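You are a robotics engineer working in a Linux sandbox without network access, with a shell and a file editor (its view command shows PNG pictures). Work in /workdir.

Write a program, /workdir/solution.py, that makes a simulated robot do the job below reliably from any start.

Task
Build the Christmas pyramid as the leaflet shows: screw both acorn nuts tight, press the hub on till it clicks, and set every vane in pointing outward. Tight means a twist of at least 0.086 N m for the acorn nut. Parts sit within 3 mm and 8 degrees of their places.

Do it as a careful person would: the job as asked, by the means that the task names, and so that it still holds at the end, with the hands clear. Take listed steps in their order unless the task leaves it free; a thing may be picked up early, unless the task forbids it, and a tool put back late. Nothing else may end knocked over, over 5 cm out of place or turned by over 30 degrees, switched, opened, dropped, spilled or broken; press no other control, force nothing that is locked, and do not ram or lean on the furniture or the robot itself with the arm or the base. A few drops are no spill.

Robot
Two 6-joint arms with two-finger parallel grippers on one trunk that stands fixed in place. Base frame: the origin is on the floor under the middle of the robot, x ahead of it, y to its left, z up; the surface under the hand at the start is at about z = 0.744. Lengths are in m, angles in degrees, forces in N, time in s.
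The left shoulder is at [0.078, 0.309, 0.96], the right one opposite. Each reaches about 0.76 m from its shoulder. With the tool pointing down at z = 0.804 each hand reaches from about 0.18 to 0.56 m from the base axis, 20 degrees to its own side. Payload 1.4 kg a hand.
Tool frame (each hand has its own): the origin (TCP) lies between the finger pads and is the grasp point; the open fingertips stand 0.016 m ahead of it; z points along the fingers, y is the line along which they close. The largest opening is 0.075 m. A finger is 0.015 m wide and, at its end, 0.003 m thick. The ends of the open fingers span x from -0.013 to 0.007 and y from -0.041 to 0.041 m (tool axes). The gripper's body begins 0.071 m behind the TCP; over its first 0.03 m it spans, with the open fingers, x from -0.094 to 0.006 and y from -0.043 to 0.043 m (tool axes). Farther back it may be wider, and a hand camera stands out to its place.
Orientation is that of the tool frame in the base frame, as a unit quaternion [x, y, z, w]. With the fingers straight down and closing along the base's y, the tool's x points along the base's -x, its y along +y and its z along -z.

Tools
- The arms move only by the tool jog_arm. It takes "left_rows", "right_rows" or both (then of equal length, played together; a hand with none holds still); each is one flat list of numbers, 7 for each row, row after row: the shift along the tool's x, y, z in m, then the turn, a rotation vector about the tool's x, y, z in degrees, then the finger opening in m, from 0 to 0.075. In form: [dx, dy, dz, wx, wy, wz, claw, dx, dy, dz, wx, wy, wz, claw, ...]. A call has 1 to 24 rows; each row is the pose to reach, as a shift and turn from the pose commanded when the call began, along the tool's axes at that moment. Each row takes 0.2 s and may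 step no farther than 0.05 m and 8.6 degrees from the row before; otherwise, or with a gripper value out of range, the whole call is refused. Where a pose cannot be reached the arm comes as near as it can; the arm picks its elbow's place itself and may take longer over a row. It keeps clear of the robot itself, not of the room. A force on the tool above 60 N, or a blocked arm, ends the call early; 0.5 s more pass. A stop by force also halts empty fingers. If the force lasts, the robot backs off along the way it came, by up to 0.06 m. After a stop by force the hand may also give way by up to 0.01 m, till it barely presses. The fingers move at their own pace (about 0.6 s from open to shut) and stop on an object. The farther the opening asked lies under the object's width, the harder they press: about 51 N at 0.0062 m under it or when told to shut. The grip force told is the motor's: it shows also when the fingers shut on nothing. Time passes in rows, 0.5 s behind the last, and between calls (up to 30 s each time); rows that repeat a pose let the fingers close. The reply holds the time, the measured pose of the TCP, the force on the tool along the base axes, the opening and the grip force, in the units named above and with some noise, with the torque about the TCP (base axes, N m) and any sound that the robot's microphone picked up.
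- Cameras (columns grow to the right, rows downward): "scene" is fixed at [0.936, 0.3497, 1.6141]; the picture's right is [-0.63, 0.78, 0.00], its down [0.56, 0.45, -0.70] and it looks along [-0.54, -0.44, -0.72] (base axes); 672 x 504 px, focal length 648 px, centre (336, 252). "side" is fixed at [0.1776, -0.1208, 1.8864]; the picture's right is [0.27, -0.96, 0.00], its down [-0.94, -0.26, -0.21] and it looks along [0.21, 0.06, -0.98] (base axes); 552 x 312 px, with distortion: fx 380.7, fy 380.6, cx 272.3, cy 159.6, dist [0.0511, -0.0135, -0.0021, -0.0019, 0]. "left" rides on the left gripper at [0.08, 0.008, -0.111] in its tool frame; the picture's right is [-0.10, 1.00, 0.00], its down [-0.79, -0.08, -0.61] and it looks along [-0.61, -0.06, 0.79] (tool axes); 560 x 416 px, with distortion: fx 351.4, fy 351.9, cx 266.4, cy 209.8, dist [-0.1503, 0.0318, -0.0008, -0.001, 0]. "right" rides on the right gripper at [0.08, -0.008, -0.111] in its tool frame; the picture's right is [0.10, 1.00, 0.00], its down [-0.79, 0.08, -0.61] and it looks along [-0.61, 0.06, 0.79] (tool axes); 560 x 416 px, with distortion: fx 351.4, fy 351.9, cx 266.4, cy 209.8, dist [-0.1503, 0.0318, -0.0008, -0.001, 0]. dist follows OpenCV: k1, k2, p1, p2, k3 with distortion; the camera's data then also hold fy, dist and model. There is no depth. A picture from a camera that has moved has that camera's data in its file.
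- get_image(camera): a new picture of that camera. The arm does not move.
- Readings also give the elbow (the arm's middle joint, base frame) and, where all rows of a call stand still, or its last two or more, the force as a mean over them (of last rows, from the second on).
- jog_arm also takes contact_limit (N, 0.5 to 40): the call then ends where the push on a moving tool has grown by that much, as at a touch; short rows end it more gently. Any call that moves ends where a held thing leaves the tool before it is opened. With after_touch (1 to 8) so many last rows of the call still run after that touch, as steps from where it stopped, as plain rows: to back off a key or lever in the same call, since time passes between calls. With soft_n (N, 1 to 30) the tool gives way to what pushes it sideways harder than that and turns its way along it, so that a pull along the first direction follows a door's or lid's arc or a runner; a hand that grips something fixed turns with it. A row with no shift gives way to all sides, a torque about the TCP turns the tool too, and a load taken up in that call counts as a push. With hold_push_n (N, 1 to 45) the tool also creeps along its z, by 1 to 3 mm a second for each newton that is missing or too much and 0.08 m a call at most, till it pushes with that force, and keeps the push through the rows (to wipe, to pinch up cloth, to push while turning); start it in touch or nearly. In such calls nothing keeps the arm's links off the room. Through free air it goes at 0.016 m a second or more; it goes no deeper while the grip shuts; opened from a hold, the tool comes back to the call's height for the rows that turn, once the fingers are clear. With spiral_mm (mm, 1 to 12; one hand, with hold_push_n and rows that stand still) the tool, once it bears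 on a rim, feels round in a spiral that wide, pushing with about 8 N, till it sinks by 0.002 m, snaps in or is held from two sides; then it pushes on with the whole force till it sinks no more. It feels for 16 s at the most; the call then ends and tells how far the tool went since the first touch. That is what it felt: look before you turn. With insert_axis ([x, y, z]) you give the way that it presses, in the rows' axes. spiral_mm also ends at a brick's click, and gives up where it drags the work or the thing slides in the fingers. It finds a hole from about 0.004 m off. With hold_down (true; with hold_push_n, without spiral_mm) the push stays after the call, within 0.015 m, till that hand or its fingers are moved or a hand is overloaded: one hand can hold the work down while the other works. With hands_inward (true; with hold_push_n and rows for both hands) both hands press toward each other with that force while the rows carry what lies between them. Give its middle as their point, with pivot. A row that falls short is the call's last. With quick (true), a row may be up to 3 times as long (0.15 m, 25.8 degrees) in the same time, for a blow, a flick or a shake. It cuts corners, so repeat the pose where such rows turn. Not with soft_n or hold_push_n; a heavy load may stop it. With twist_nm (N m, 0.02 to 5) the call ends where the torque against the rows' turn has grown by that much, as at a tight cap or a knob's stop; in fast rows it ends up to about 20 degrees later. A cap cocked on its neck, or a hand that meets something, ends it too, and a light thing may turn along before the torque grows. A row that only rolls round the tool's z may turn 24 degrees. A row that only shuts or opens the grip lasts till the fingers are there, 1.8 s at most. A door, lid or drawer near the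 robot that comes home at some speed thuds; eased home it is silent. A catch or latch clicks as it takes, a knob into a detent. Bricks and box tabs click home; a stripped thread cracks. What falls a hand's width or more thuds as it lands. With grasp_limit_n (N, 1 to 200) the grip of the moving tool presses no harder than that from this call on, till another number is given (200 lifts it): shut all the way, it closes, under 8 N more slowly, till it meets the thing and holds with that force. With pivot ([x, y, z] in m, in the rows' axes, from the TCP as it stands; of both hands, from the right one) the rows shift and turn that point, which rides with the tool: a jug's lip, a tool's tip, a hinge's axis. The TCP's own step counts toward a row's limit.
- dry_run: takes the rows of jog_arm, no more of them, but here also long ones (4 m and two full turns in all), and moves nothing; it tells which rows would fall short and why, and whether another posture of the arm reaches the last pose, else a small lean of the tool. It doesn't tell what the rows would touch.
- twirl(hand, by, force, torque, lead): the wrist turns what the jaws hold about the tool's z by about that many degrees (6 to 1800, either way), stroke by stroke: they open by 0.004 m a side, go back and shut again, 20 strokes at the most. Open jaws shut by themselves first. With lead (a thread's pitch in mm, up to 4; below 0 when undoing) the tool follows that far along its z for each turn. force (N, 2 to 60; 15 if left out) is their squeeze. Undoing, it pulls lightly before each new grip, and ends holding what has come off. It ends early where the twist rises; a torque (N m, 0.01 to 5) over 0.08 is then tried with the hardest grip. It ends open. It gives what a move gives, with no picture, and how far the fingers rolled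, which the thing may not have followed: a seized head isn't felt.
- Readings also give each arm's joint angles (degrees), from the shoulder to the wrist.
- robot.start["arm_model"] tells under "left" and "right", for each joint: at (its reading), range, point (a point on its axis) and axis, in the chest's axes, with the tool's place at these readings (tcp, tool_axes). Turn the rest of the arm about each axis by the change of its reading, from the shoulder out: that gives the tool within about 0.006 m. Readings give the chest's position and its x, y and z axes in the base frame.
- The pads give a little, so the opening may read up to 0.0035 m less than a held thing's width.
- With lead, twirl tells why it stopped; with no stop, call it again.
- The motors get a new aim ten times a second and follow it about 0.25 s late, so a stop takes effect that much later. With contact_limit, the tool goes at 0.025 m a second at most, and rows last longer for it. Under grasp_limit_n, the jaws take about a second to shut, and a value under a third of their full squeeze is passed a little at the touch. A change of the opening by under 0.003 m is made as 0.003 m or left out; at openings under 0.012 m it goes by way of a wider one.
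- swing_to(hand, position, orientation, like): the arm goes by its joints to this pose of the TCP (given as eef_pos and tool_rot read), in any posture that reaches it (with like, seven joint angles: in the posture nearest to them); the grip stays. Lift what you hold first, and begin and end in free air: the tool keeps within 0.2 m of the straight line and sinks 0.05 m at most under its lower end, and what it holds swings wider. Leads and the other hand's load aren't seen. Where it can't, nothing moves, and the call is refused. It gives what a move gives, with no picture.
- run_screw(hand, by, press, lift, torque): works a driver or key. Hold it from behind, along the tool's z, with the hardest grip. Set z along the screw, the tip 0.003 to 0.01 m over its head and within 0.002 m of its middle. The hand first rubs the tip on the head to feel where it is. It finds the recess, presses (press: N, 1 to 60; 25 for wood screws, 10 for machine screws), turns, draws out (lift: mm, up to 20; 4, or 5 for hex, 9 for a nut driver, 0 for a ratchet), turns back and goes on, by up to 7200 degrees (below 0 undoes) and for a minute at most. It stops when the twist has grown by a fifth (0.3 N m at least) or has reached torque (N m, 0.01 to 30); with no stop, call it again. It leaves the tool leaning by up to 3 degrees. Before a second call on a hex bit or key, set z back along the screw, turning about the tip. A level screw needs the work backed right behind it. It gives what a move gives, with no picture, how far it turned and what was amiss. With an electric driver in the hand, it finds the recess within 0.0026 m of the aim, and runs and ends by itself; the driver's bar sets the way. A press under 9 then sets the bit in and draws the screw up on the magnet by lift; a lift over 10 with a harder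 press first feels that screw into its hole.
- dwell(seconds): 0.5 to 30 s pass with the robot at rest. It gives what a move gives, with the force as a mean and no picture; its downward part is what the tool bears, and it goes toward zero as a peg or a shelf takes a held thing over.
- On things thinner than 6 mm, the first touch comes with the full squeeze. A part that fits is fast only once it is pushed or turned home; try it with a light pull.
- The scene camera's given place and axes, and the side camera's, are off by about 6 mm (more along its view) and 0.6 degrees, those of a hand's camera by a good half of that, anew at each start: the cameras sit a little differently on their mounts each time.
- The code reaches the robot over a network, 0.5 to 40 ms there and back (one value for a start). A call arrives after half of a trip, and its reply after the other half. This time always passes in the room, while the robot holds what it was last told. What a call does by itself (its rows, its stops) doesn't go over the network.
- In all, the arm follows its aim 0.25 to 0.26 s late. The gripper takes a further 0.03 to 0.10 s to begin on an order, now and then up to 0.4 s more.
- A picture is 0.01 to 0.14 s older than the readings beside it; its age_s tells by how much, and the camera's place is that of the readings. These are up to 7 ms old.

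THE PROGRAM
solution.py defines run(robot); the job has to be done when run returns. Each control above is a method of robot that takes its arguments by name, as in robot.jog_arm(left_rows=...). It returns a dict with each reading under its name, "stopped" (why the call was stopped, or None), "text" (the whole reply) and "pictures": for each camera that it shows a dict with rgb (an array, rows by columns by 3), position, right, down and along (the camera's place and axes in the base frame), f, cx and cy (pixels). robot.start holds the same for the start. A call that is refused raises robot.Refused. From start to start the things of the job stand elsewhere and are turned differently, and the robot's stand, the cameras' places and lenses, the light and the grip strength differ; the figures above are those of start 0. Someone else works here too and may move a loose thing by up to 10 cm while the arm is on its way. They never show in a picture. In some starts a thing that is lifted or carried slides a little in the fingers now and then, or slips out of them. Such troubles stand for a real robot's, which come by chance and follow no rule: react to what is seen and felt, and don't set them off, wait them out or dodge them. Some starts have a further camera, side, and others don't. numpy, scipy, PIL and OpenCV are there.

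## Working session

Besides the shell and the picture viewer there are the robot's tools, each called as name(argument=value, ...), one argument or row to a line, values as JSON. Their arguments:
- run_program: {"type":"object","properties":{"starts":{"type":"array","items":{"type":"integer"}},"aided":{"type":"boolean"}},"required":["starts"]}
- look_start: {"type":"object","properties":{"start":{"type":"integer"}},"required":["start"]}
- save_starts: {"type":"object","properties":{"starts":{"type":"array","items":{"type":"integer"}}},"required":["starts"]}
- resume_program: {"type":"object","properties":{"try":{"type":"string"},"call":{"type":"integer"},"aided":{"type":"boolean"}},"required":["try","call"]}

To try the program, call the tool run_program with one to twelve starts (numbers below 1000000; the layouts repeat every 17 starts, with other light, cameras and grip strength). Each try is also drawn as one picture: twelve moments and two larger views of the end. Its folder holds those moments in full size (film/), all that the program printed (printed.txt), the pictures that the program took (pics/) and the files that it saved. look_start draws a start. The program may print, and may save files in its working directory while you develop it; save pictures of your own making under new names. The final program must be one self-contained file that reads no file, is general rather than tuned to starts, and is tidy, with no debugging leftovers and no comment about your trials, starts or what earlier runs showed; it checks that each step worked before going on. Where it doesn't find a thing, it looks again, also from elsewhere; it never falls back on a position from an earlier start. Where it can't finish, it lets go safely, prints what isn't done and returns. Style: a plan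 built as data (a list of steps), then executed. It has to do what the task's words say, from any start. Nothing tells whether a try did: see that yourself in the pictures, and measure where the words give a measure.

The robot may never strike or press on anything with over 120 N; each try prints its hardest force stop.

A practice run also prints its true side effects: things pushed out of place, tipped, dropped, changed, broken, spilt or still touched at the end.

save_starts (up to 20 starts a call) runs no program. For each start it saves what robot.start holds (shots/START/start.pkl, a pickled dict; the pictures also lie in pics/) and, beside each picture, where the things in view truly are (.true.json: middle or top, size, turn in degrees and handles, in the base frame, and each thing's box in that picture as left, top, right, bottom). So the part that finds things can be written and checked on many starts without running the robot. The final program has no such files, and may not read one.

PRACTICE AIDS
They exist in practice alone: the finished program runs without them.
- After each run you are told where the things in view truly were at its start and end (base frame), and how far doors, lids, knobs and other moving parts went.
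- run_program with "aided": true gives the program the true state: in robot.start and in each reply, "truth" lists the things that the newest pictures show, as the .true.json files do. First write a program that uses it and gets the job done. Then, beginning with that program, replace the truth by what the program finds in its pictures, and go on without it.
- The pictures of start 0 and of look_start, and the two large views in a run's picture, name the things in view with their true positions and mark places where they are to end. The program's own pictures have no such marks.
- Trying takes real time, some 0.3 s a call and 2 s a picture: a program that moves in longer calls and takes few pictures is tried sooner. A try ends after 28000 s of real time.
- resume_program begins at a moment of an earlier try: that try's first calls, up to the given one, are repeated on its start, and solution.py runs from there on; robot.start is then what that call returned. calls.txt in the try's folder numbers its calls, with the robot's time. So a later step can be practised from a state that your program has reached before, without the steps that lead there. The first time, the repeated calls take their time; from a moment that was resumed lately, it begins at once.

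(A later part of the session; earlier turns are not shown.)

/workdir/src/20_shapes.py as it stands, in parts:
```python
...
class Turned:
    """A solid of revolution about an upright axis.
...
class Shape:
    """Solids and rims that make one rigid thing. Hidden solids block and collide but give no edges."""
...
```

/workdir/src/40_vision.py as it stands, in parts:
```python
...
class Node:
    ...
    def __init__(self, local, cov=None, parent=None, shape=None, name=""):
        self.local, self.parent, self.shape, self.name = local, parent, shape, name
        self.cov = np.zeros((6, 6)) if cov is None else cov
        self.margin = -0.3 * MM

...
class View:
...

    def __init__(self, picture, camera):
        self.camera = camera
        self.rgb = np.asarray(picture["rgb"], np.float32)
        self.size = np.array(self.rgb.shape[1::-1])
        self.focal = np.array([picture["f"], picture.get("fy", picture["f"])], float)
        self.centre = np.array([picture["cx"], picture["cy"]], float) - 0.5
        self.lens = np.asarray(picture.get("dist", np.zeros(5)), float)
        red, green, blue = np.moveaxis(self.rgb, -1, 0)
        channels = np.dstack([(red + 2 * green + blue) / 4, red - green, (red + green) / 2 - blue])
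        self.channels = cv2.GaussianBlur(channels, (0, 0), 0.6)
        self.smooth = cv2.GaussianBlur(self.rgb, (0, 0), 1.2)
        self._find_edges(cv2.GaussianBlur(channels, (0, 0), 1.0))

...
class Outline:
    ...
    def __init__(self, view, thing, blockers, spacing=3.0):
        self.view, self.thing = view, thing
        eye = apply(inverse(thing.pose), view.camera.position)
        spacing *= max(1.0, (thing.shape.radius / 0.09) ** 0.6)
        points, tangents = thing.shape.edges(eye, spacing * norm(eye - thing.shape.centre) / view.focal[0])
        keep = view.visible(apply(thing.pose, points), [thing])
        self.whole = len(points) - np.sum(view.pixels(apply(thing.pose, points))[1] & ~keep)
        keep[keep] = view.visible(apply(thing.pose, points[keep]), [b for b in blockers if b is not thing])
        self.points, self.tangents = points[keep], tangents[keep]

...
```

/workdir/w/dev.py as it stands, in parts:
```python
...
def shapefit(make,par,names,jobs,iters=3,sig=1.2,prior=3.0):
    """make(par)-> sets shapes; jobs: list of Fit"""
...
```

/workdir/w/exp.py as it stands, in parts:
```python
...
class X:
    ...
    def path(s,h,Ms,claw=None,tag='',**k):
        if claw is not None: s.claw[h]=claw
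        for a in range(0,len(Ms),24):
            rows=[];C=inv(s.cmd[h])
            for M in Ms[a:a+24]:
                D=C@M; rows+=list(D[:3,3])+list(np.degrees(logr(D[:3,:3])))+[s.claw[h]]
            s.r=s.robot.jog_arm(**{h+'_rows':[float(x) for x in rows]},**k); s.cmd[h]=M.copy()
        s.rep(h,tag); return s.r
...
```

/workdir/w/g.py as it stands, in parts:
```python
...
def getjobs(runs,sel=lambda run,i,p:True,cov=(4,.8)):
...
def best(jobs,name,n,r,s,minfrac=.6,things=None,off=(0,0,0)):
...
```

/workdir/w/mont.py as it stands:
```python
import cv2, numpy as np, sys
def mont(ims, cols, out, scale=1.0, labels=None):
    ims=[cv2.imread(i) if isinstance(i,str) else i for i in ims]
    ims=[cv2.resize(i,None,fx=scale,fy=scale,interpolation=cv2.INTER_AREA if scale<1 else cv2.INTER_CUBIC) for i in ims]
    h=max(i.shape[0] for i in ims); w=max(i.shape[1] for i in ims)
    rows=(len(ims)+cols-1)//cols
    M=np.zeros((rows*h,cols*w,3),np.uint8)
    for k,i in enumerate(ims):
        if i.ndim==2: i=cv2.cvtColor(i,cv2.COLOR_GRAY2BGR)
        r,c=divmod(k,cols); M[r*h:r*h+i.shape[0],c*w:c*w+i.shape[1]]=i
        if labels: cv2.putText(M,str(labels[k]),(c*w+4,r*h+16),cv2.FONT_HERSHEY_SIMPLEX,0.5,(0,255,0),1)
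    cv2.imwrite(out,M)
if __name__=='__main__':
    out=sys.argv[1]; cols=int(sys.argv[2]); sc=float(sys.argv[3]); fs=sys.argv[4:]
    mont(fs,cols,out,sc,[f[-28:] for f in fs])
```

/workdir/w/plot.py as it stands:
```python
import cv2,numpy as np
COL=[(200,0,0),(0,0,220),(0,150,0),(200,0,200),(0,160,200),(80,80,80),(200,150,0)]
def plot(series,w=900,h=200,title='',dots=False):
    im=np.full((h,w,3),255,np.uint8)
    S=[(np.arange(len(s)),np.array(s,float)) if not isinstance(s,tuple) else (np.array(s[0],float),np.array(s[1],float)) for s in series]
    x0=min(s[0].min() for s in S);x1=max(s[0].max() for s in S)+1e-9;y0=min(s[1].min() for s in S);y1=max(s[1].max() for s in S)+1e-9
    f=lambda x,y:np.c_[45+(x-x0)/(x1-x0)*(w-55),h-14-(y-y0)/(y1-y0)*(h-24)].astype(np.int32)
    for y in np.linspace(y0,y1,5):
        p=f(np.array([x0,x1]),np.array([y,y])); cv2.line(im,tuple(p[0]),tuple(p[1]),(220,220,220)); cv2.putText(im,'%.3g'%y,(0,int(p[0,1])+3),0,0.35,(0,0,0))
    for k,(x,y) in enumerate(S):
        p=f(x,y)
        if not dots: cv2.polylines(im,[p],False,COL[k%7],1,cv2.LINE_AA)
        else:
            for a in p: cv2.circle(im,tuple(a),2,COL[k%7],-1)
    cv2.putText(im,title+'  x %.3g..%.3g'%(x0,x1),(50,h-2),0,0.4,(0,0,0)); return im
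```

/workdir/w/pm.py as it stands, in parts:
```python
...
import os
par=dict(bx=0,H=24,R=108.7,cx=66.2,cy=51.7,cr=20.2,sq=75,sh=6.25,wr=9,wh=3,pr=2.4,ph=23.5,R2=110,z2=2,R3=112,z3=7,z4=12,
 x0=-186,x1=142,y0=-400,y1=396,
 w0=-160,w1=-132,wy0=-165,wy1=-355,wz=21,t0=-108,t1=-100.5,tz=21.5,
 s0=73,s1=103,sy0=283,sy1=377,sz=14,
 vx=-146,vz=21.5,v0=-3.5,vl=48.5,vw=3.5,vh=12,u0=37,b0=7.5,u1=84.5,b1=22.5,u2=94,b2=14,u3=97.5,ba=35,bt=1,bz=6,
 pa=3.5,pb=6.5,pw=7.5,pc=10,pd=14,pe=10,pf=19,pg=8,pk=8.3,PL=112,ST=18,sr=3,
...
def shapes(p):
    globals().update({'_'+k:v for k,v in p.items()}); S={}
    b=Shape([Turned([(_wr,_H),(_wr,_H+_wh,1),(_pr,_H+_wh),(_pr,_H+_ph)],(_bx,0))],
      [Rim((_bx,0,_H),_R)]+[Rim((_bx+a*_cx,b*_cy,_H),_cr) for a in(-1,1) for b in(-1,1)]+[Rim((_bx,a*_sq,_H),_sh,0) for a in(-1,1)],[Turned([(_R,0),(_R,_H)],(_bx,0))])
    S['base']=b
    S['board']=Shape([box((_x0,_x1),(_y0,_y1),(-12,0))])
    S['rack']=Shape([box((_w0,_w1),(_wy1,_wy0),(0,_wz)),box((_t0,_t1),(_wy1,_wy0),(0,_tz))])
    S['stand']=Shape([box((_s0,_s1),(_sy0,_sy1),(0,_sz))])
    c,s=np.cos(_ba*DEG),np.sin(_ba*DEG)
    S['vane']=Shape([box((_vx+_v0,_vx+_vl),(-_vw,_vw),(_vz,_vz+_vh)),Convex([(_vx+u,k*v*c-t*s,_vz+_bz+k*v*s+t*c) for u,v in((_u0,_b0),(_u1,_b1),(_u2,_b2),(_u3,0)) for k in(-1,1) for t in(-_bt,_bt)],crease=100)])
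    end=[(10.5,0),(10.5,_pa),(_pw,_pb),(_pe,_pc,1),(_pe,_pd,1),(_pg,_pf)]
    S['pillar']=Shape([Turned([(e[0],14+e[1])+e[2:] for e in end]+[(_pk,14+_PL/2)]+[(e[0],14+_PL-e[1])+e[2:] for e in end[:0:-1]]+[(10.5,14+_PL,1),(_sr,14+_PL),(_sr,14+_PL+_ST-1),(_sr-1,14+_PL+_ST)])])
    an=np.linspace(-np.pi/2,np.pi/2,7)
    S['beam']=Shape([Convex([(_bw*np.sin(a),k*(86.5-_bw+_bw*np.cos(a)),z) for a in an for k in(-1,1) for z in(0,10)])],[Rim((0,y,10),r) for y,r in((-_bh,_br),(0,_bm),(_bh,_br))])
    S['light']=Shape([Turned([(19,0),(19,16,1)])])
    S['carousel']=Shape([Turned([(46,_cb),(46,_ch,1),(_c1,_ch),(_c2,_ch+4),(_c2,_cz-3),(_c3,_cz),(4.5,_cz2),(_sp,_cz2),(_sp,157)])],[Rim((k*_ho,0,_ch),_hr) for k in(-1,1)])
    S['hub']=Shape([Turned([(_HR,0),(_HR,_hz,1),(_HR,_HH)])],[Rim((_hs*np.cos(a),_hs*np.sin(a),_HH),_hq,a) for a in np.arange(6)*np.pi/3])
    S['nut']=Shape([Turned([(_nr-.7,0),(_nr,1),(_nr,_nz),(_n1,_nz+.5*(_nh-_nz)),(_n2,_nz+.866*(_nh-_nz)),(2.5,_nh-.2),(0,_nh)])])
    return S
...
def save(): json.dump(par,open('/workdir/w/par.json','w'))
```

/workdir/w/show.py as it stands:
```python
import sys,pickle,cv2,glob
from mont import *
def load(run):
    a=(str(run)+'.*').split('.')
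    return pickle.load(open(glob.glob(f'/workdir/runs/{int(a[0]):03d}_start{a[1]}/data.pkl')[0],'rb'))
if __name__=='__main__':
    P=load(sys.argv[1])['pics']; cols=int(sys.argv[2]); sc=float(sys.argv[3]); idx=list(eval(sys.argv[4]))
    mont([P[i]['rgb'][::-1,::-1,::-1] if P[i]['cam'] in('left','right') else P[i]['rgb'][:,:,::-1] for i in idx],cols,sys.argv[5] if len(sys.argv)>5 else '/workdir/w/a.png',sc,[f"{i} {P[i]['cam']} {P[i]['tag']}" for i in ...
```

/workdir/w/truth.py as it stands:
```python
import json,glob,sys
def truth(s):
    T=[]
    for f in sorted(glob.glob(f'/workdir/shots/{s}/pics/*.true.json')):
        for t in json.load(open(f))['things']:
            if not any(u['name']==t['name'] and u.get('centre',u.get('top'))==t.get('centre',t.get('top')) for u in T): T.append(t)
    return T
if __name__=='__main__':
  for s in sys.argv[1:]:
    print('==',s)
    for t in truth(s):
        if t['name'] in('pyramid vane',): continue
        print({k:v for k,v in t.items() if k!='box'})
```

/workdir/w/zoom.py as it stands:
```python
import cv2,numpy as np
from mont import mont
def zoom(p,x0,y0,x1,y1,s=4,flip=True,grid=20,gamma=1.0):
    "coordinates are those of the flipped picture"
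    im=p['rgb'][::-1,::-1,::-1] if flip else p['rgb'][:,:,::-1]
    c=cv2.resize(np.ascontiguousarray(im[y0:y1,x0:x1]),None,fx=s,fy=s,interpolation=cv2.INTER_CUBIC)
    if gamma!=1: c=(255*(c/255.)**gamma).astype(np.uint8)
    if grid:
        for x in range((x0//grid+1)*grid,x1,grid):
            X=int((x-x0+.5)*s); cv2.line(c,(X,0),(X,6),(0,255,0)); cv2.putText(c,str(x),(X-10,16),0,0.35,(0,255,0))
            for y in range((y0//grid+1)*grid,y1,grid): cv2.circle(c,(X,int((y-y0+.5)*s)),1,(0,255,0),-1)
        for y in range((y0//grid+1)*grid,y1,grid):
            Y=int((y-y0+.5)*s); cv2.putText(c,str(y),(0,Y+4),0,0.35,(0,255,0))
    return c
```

View /workdir/w/a.png

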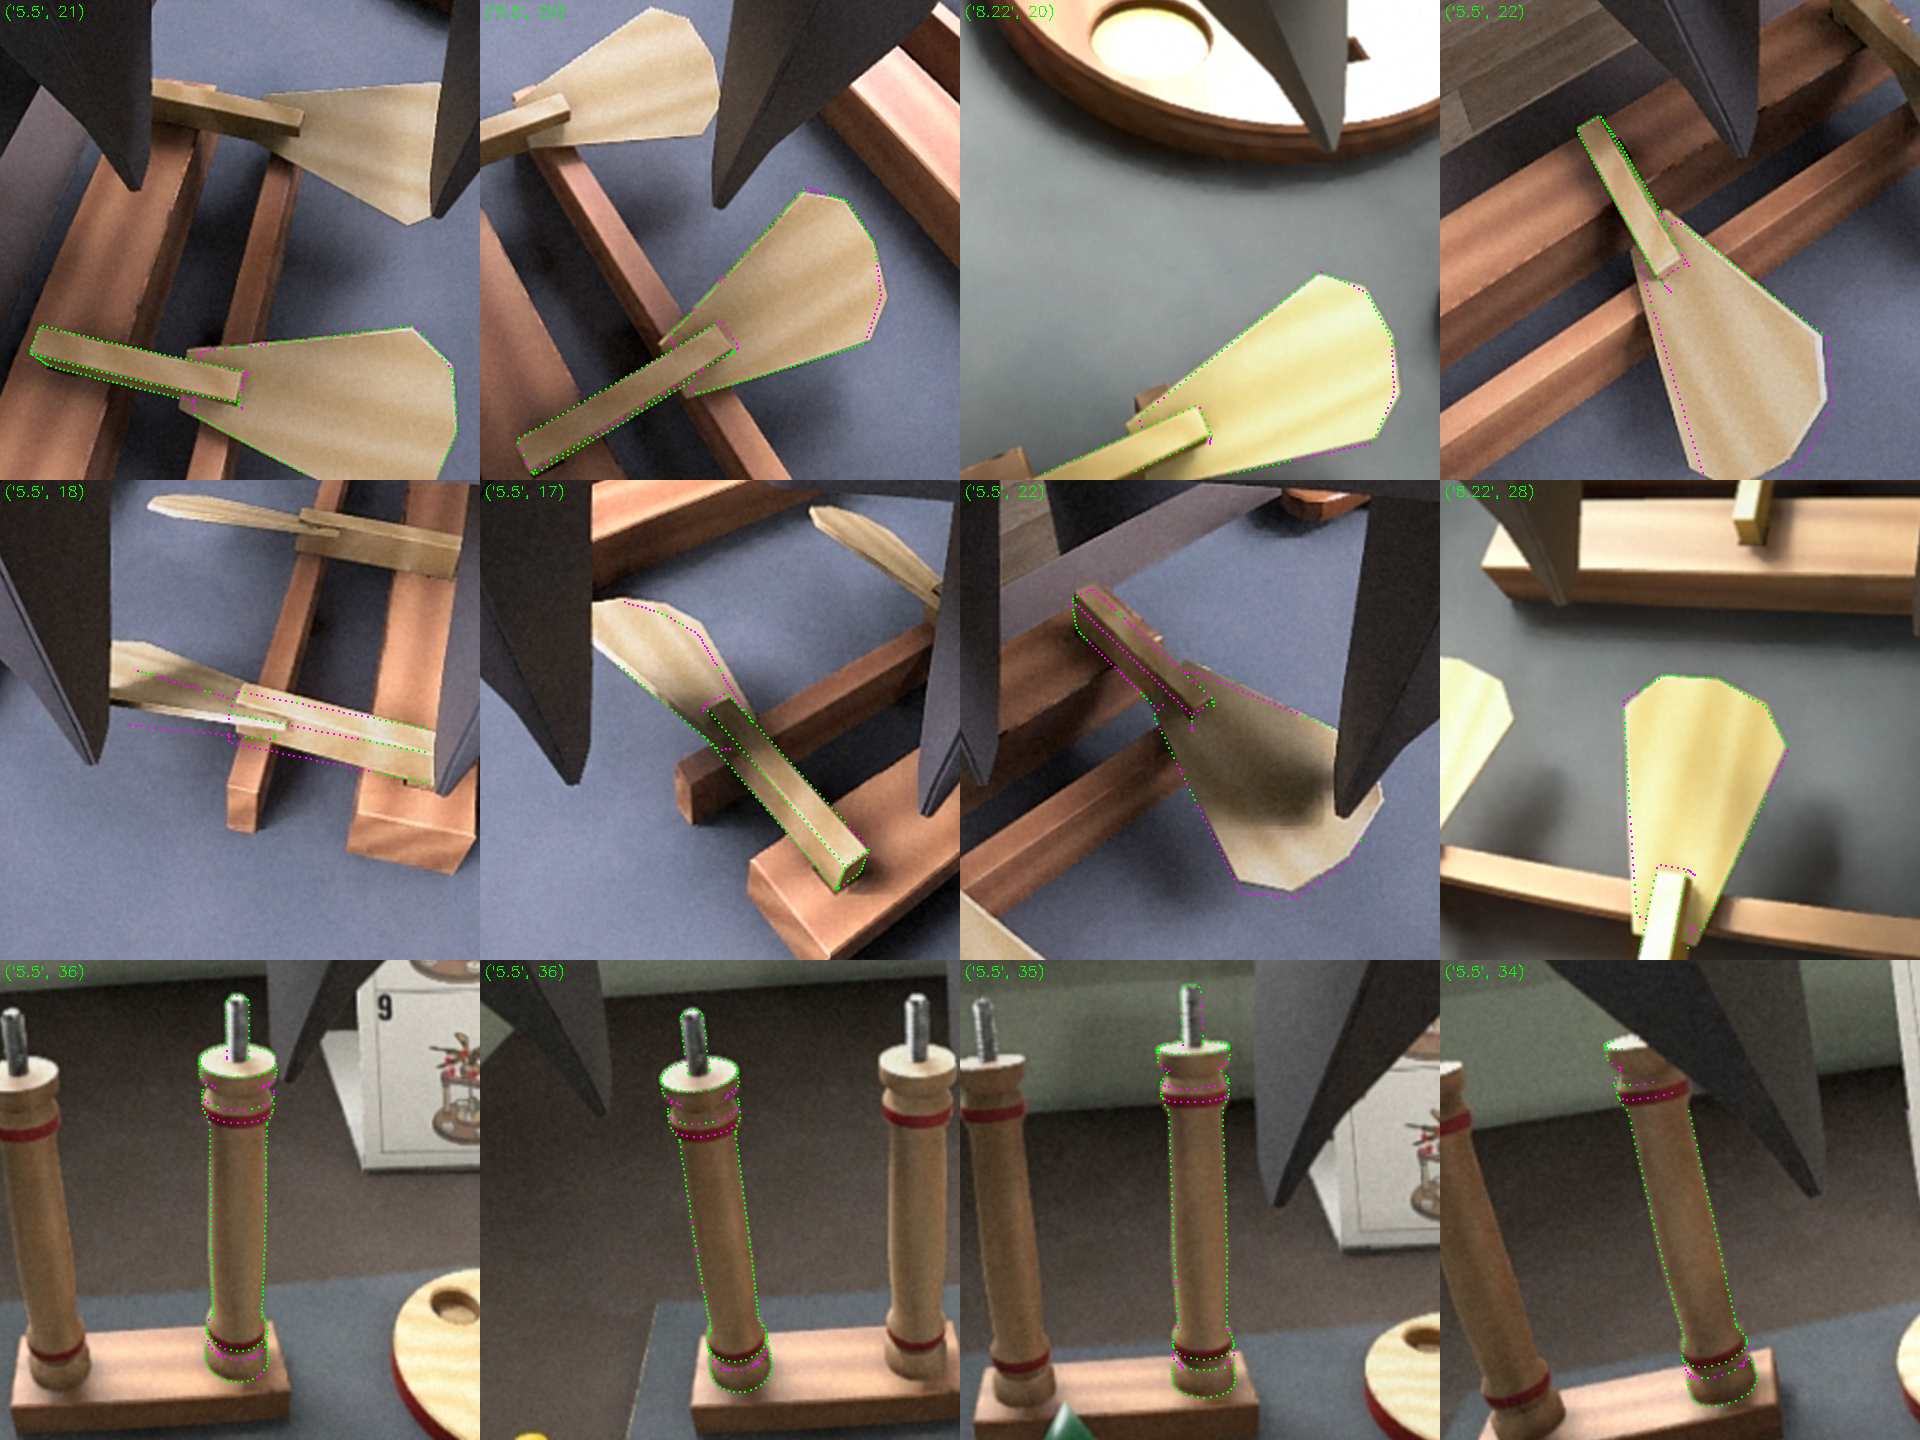

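```bash
cd /workdir && python3 - <<'EOF'
s=open('w/pm.py').read()
s=s.replace("(_u3,0))","(_u3,_b3))").replace("par=dict(bx=0,","par=dict(b3=3,vy=0,px=0,py=0,pR=10.5,qa=4,qb=8,qc=11.5,qd=15,qf=19,qg=7.5,qw=7.5,qe=10,pz=40,bz0=0,bz1=10,bl=86.5,bx=0,")
old=s[s.index("    end=[(10.5"):s.index("    an=np")]
new="""    S['pillar']=Shape([Turned([(e[0],14+e[1])+e[2:] for e in [(_pR,0),(_pR,_pa),(_pw,_pb),(_pe,_pc,1),(_pe,_pd,1),(_pg,_pf),(_pk,_pz)]]+[(e[0],14+_PL-e[1])+e[2:] for e in [(_qg,_qf),(_qe,_qd,1),(_qe,_qc,1),(_qw,_qb),(_pR,_qa),(_pR,0,1)]]+[(_sr,14+_PL),(_sr,14+_PL+_ST-1),(_sr-1,14+_PL+_ST)],(_px,_py))])
"""
s=s.replace(old,new).replace("k*(86.5-_bw","k*(_bl-_bw").replace("for z in(0,10)])],[Rim((0,y,10)","for z in(_bz0,_bz1)])],[Rim((0,y,_bz1)")
open('w/pm.py','w').write(s)
EOF
cat > w/t9.py <<'EOF'
from g import *
par.update(u0=34.5,b0=7,vl=47,ba=38,u2=93.5,b2=16,u3=97.5,b3=.5,pc=11.5,pd=14.5)
jobs=getjobs(['5.5','8.22','8.6'],lambda r,i,p:p['tag']!='fine')
nm='bx H R cx cy cr sq sh wr wh pr ph x0 x1 y0 y1 w0 w1 wy0 wy1 wz t0 t1 tz s0 s1 sy0 sy1 sz vz v0 vl vw vh u0 b0 u1 b1 u2 b2 u3 ba bt bz pR pa pb pw pc pd pe pf pg pk PL ST sr qa qb qc qd qf qg qw qe bw bh br bm bl'.split()
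shapefit(mk,par,nm,jobs,3,1.8);shapefit(mk,par,nm,jobs,3,1.1); save()
a,l=best(jobs,'vane',6,60,400); b,m=best(jobs,'pillar',2,75,400); c,n=best(jobs,'beam',4,75,400)
mont(a+b+c,4,'w/a.png',1,l+m+n)
EOF
time python3 w/t9.py
```

```text
bx=-1.17(0.02,-0.03) H=16.61(0.03,+0.01) R=108.72(0.01,-0.03) cx=65.41(0.02,-0.04) cy=51.17(0.02,-0.04) cr=19.36(0.01,-0.05) sq=74.06(0.04,-0.05) sh=5.61(0.03,-0.03) wr=8.67(0.03,-0.01) wh=3.28(0.06,+0.04) pr=1.77(0.03,-0.03) ph=23.83(0.12,-0.04) x0=-180.68(0.02,-0.04) x1=137.26(0.05,+0.00) y0=-399.07(0.06,-0.02) y1=399.26(0.06,-0.00) w0=-160.22(0.02,-0.01) w1=-131.72(0.03,-0.00) wy0=-165.60(0.02,+0.06) wy1=-354.37(0.03,+0.03) wz=21.48(0.03,+0.00) t0=-107.37(0.02,+0.00) t1=-99.53(0.03,+0.00) tz=21.56(0.03,+0.01) s0=72.71(0.06,+0.03) s1=103.92(0.11,+0.01) sy0=284.40(0.05,+0.01) sy1=375.61(0.07,-0.00) sz=13.68(0.06,-0.00) vz=22.19(0.04,-0.06) v0=-3.90(0.03,-0.01) vl=47.56(0.04,+0.04) vw=3.47(0.01,-0.00) vh=12.47(0.03,+0.03) u0=34.12(0.05,-0.08) b0=7.07(0.03,+0.00) u1=83.97(0.07,+0.10) b1=20.96(0.03,-0.02) u2=94.01(0.06,-0.04) b2=13.99(0.08,-0.21) u3=97.01(0.05,-0.09) ba=27.97(0.08,-2.43) bt=0.46(0.02,-0.17) bz=8.64(0.04,+0.49) pR=10.38(0.03,-0.01) pa=4.65(0.28,+0.17) pb=10.58(0.28,+0.88) pw=7.68(0.17,+0.33) pc=13.03(0.10,+0.40) pd=13.61(0.10,-0.10) pe=9.38(0.05,-0.01) pf=24.80(0.63,+0.71) pg=7.85(0.06,-0.00) pk=8.68(0.05,+0.01) PL=112.16(0.08,+0.02) ST=17.84(0.15,-0.03) sr=2.38(0.05,-0.03) qa=2.98(0.31,-0.53) qb=9.00(0.35,+0.56) qc=12.54(0.11,+0.09) qd=15.45(0.11,+0.02) qf=18.94(0.33,+0.11) qg=7.93(0.05,-0.00) qw=8.26(0.13,+0.16) qe=9.60(0.06,-0.00) bw=12.22(0.01,+0.00) bh=74.09(0.06,-0.02) br=3.65(0.04,-0.07) bm=3.18(0.05,-0.14) bl=86.02(0.04,-0.01) q 0.765
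bx=-1.12(0.02,-0.00) H=16.67(0.03,+0.00) R=108.87(0.01,+0.03) cx=65.37(0.02,+0.00) cy=51.09(0.02,-0.00) cr=19.49(0.01,+0.01) sq=74.02(0.04,+0.00) sh=5.49(0.03,-0.01) wr=8.75(0.03,-0.00) wh=3.79(0.07,+0.03) pr=2.17(0.03,+0.01) ph=23.27(0.13,-0.03) x0=-180.71(0.02,-0.00) x1=137.31(0.05,+0.01) y0=-398.97(0.06,+0.00) y1=399.20(0.06,-0.01) w0=-160.19(0.02,+0.00) w1=-131.61(0.03,+0.00) wy0=-165.56(0.02,+0.00) wy1=-354.51(0.03,+0.00) wz=21.37(0.03,+0.00) t0=-107.32(0.02,+0.00) t1=-99.47(0.03,+0.00) tz=21.56(0.03,-0.00) s0=72.66(0.06,-0.00) s1=104.10(0.11,+0.01) sy0=284.35(0.06,-0.00) sy1=375.79(0.07,-0.00) sz=13.43(0.07,-0.01) vz=22.11(0.04,+0.00) v0=-3.80(0.03,+0.00) vl=47.78(0.04,+0.00) vw=3.43(0.01,-0.00) vh=12.51(0.04,-0.00) u0=34.49(0.05,-0.00) b0=7.15(0.03,-0.01) u1=84.06(0.07,-0.00) b1=20.93(0.02,-0.00) u2=94.05(0.07,-0.01) b2=13.99(0.08,+0.00) u3=97.02(0.05,-0.01) ba=27.33(0.09,+0.06) bt=0.70(0.02,+0.02) bz=8.52(0.04,-0.01) pR=10.51(0.04,+0.01) pa=2.52(0.56,-0.72) pb=11.63(0.30,+0.33) pw=8.72(0.14,+0.18) pc=12.96(0.10,-0.00) pd=12.97(0.10,-0.01) pe=9.61(0.05,+0.01) pf=26.16(0.65,+0.34) pg=8.03(0.06,+0.02) pk=8.93(0.05,+0.00) PL=112.02(0.08,-0.01) ST=18.38(0.15,-0.01) sr=2.56(0.05,+0.00) qa=2.15(0.51,-0.30) qb=9.50(0.42,+0.13) qc=12.10(0.11,+0.02) qd=15.74(0.11,+0.01) qf=19.69(0.36,+0.06) qg=8.12(0.06,+0.01) qw=8.54(0.12,+0.12) qe=9.90(0.06,-0.01) bw=12.23(0.01,-0.00) bh=74.10(0.06,-0.00) br=3.62(0.04,+0.00) bm=3.10(0.05,-0.00) bl=86.06(0.04,+0.00) q 0.784
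real	5m35.473s
user	5m35.779s
sys	0m0.932s
```

View /workdir/w/a.png

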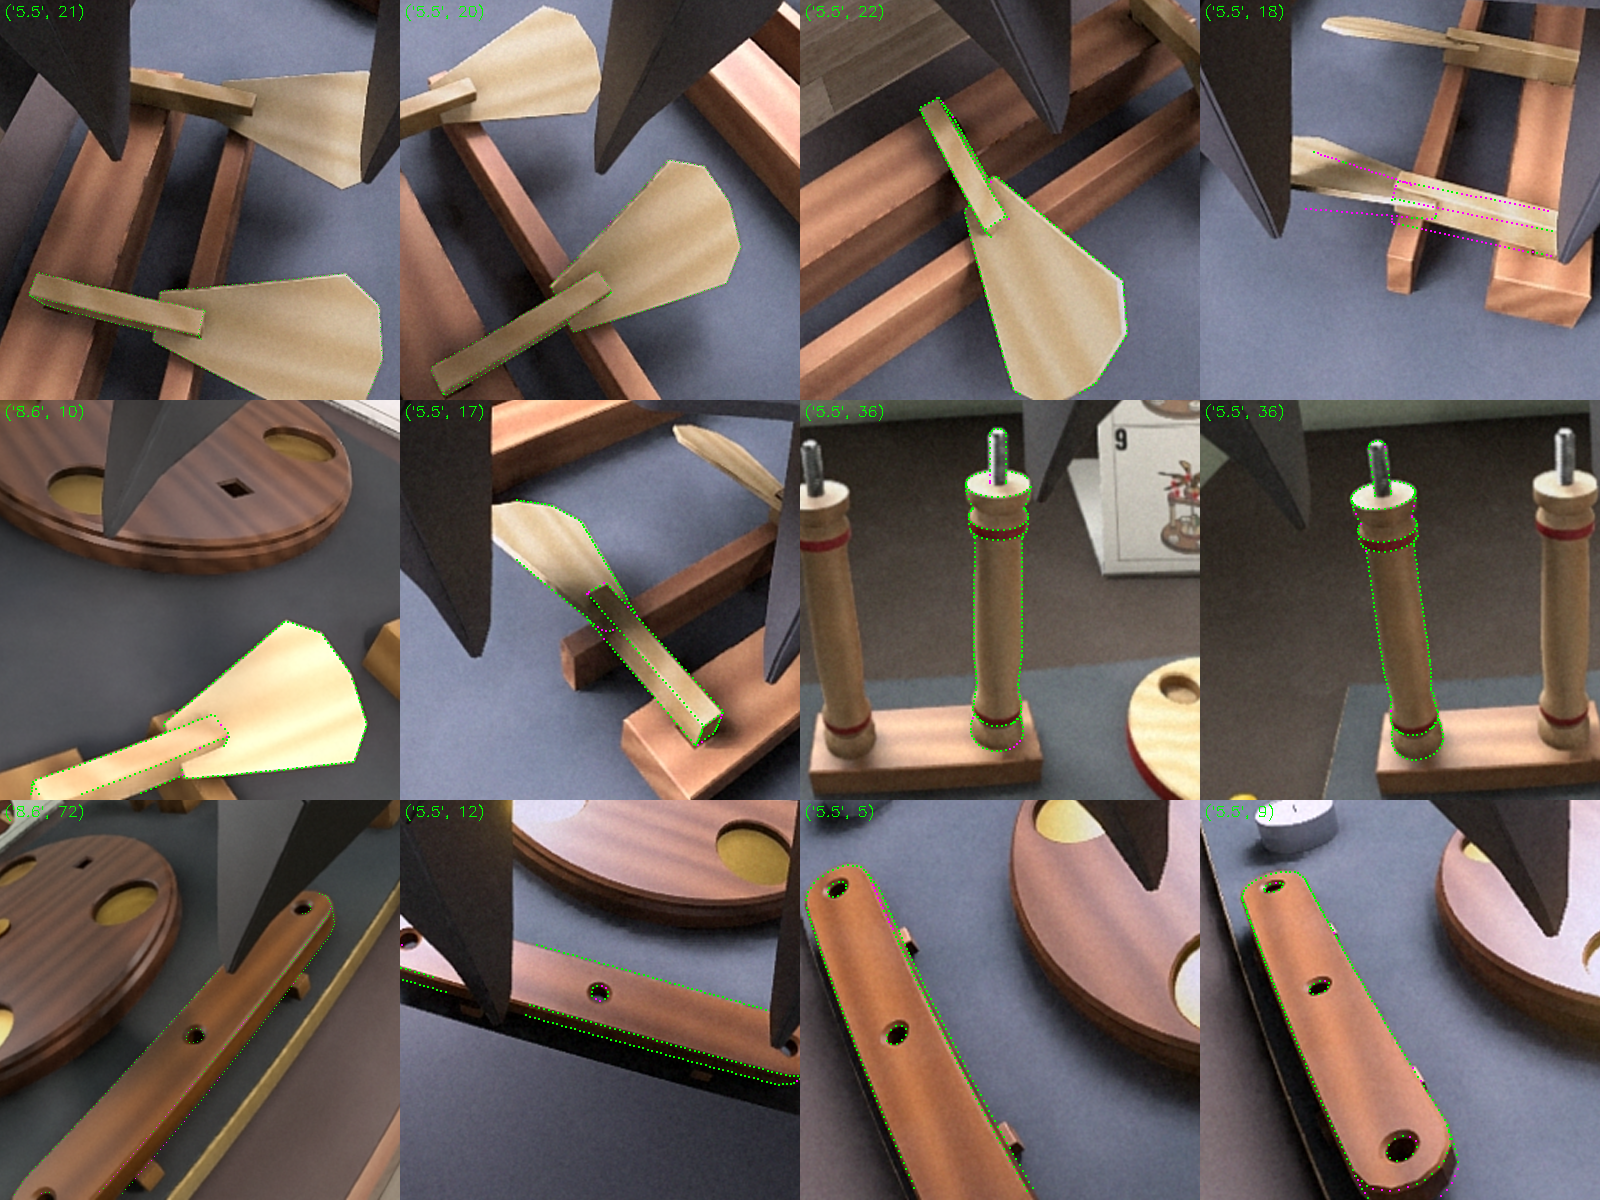

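```bash
cd /workdir && python3 w/show.py 5 3 1.15 "[31,32,33,37,38,39,40,42,44]" w/b.png; python3 w/truth.py 5
```

```text
== 5
{'name': 'carousel with spindle', 'centre': [0.452, 0.184, 0.825], 'size': [0.092, 0.092, 0.157], 'yaw': -60.0, 'tilt': 0, 'foot_top_z': [0.747, 0.904]}
{'name': 'turned angel', 'centre': [0.424, 0.4, 0.759], 'size': [0.025, 0.025, 0.048], 'yaw': 21.0, 'tilt': 0, 'foot_top_z': [0.735, 0.783]}
{'name': 'turned spruce', 'centre': [0.412, 0.326, 0.771], 'size': [0.026, 0.026, 0.049], 'yaw': 71.0, 'tilt': 0, 'foot_top_z': [0.747, 0.796]}
{'name': 'turned pillar', 'centre': [0.472, 0.284, 0.82], 'size': [0.021, 0.021, 0.142], 'yaw': -90.0, 'tilt': 0, 'foot_top_z': [0.749, 0.891]}
{'name': 'turned pillar', 'centre': [0.471, 0.344, 0.82], 'size': [0.021, 0.021, 0.142], 'yaw': -90.0, 'tilt': 0, 'foot_top_z': [0.749, 0.891]}
{'name': 'cross beam', 'centre': [0.224, -0.016, 0.76], 'size': [0.173, 0.025, 0.01], 'yaw': -90.0, 'tilt': 0, 'foot_top_z': [0.755, 0.765]}
{'name': 'wax tea light', 'centre': [0.247, 0.134, 0.755], 'size': [0.038, 0.038, 0.016], 'yaw': -90.0, 'tilt': 0, 'foot_top_z': [0.747, 0.763]}
{'name': 'wax tea light', 'centre': [0.174, 0.215, 0.743], 'size': [0.038, 0.038, 0.016], 'yaw': 168.0, 'tilt': 0, 'foot_top_z': [0.735, 0.751]}
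{'name': 'wax tea light', 'centre': [0.247, 0.274, 0.755], 'size': [0.038, 0.038, 0.016], 'yaw': -90.0, 'tilt': 0, 'foot_top_z': [0.747, 0.763]}
{'name': 'wax tea light', 'centre': [0.264, 0.347, 0.755], 'size': [0.038, 0.038, 0.016], 'yaw': -18.0, 'tilt': 0, 'foot_top_z': [0.747, 0.763]}
```

View /workdir/w/b.png

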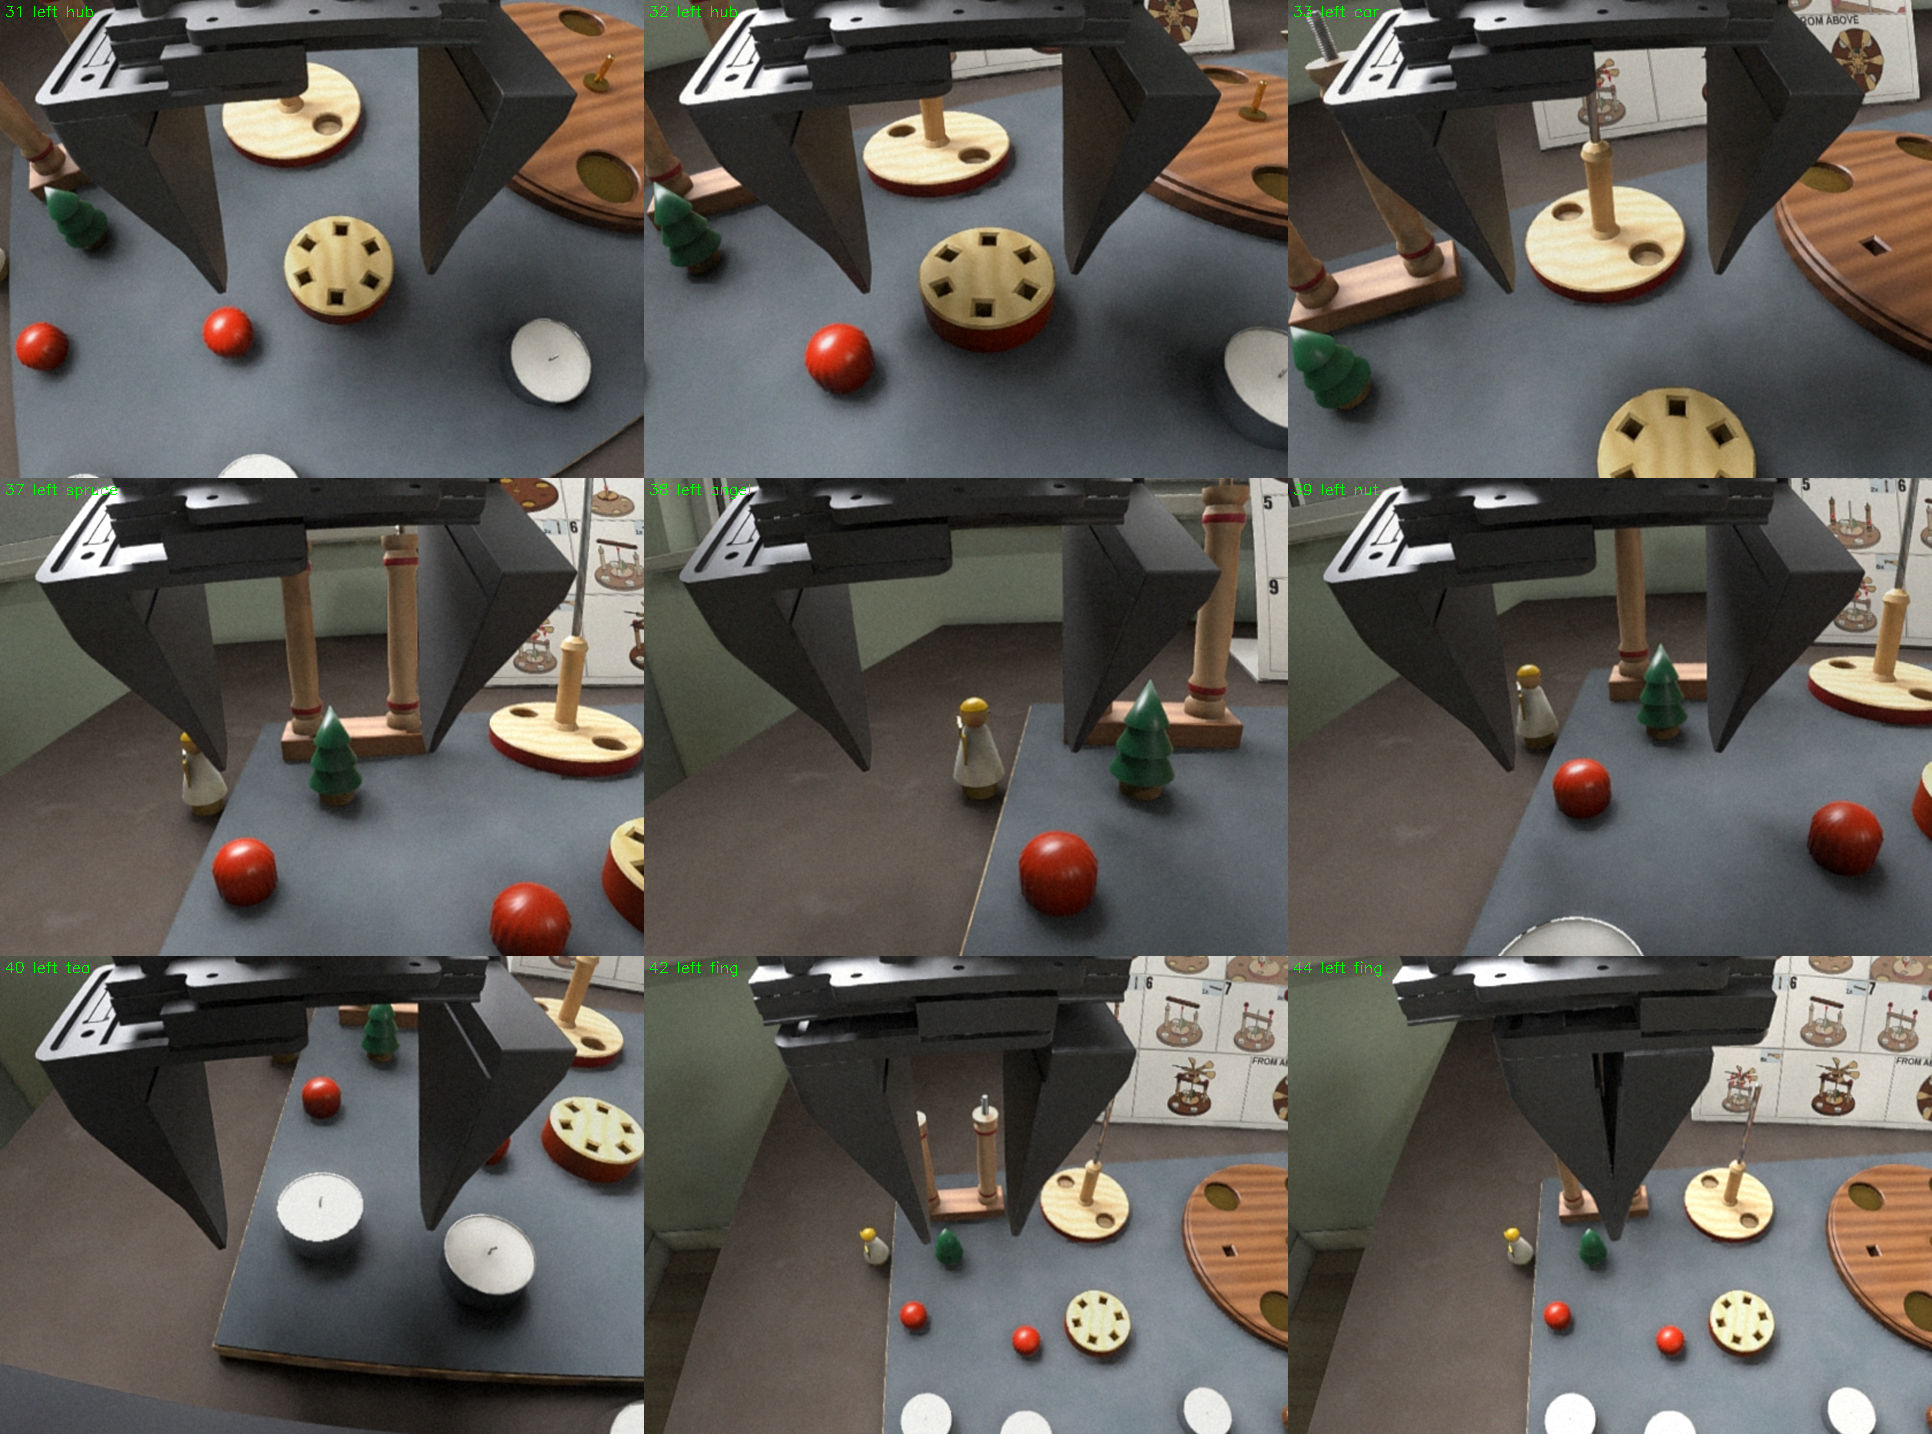

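```bash
cd /workdir && python3 - <<'EOF'
import sys; sys.path.insert(0,'w')
from dev import *
from zoom import zoom
P=load('5.5')['pics']
mont([zoom(P[38],255,180,330,290,6,gamma=.6,grid=10),zoom(P[38],395,170,475,290,5,gamma=.6,grid=10),zoom(P[38],315,295,405,390,6,gamma=.6,grid=10),zoom(P[37],420,110,560,270,4,gamma=.7)],4,'w/a.png')
s=open('src/40_vision.py').read()
s=s.replace("""    def __init__(self, picture, camera):
        self.camera = camera
""","""    def __init__(self, picture, camera, blockers=()):
        self.camera, self.blockers = camera, list(blockers)
""").replace("[b for b in blockers if b is not thing])","[b for b in blockers + view.blockers if b is not thing])")
open('src/40_vision.py','w').write(s)
EOF
```

```text
(no output)
```

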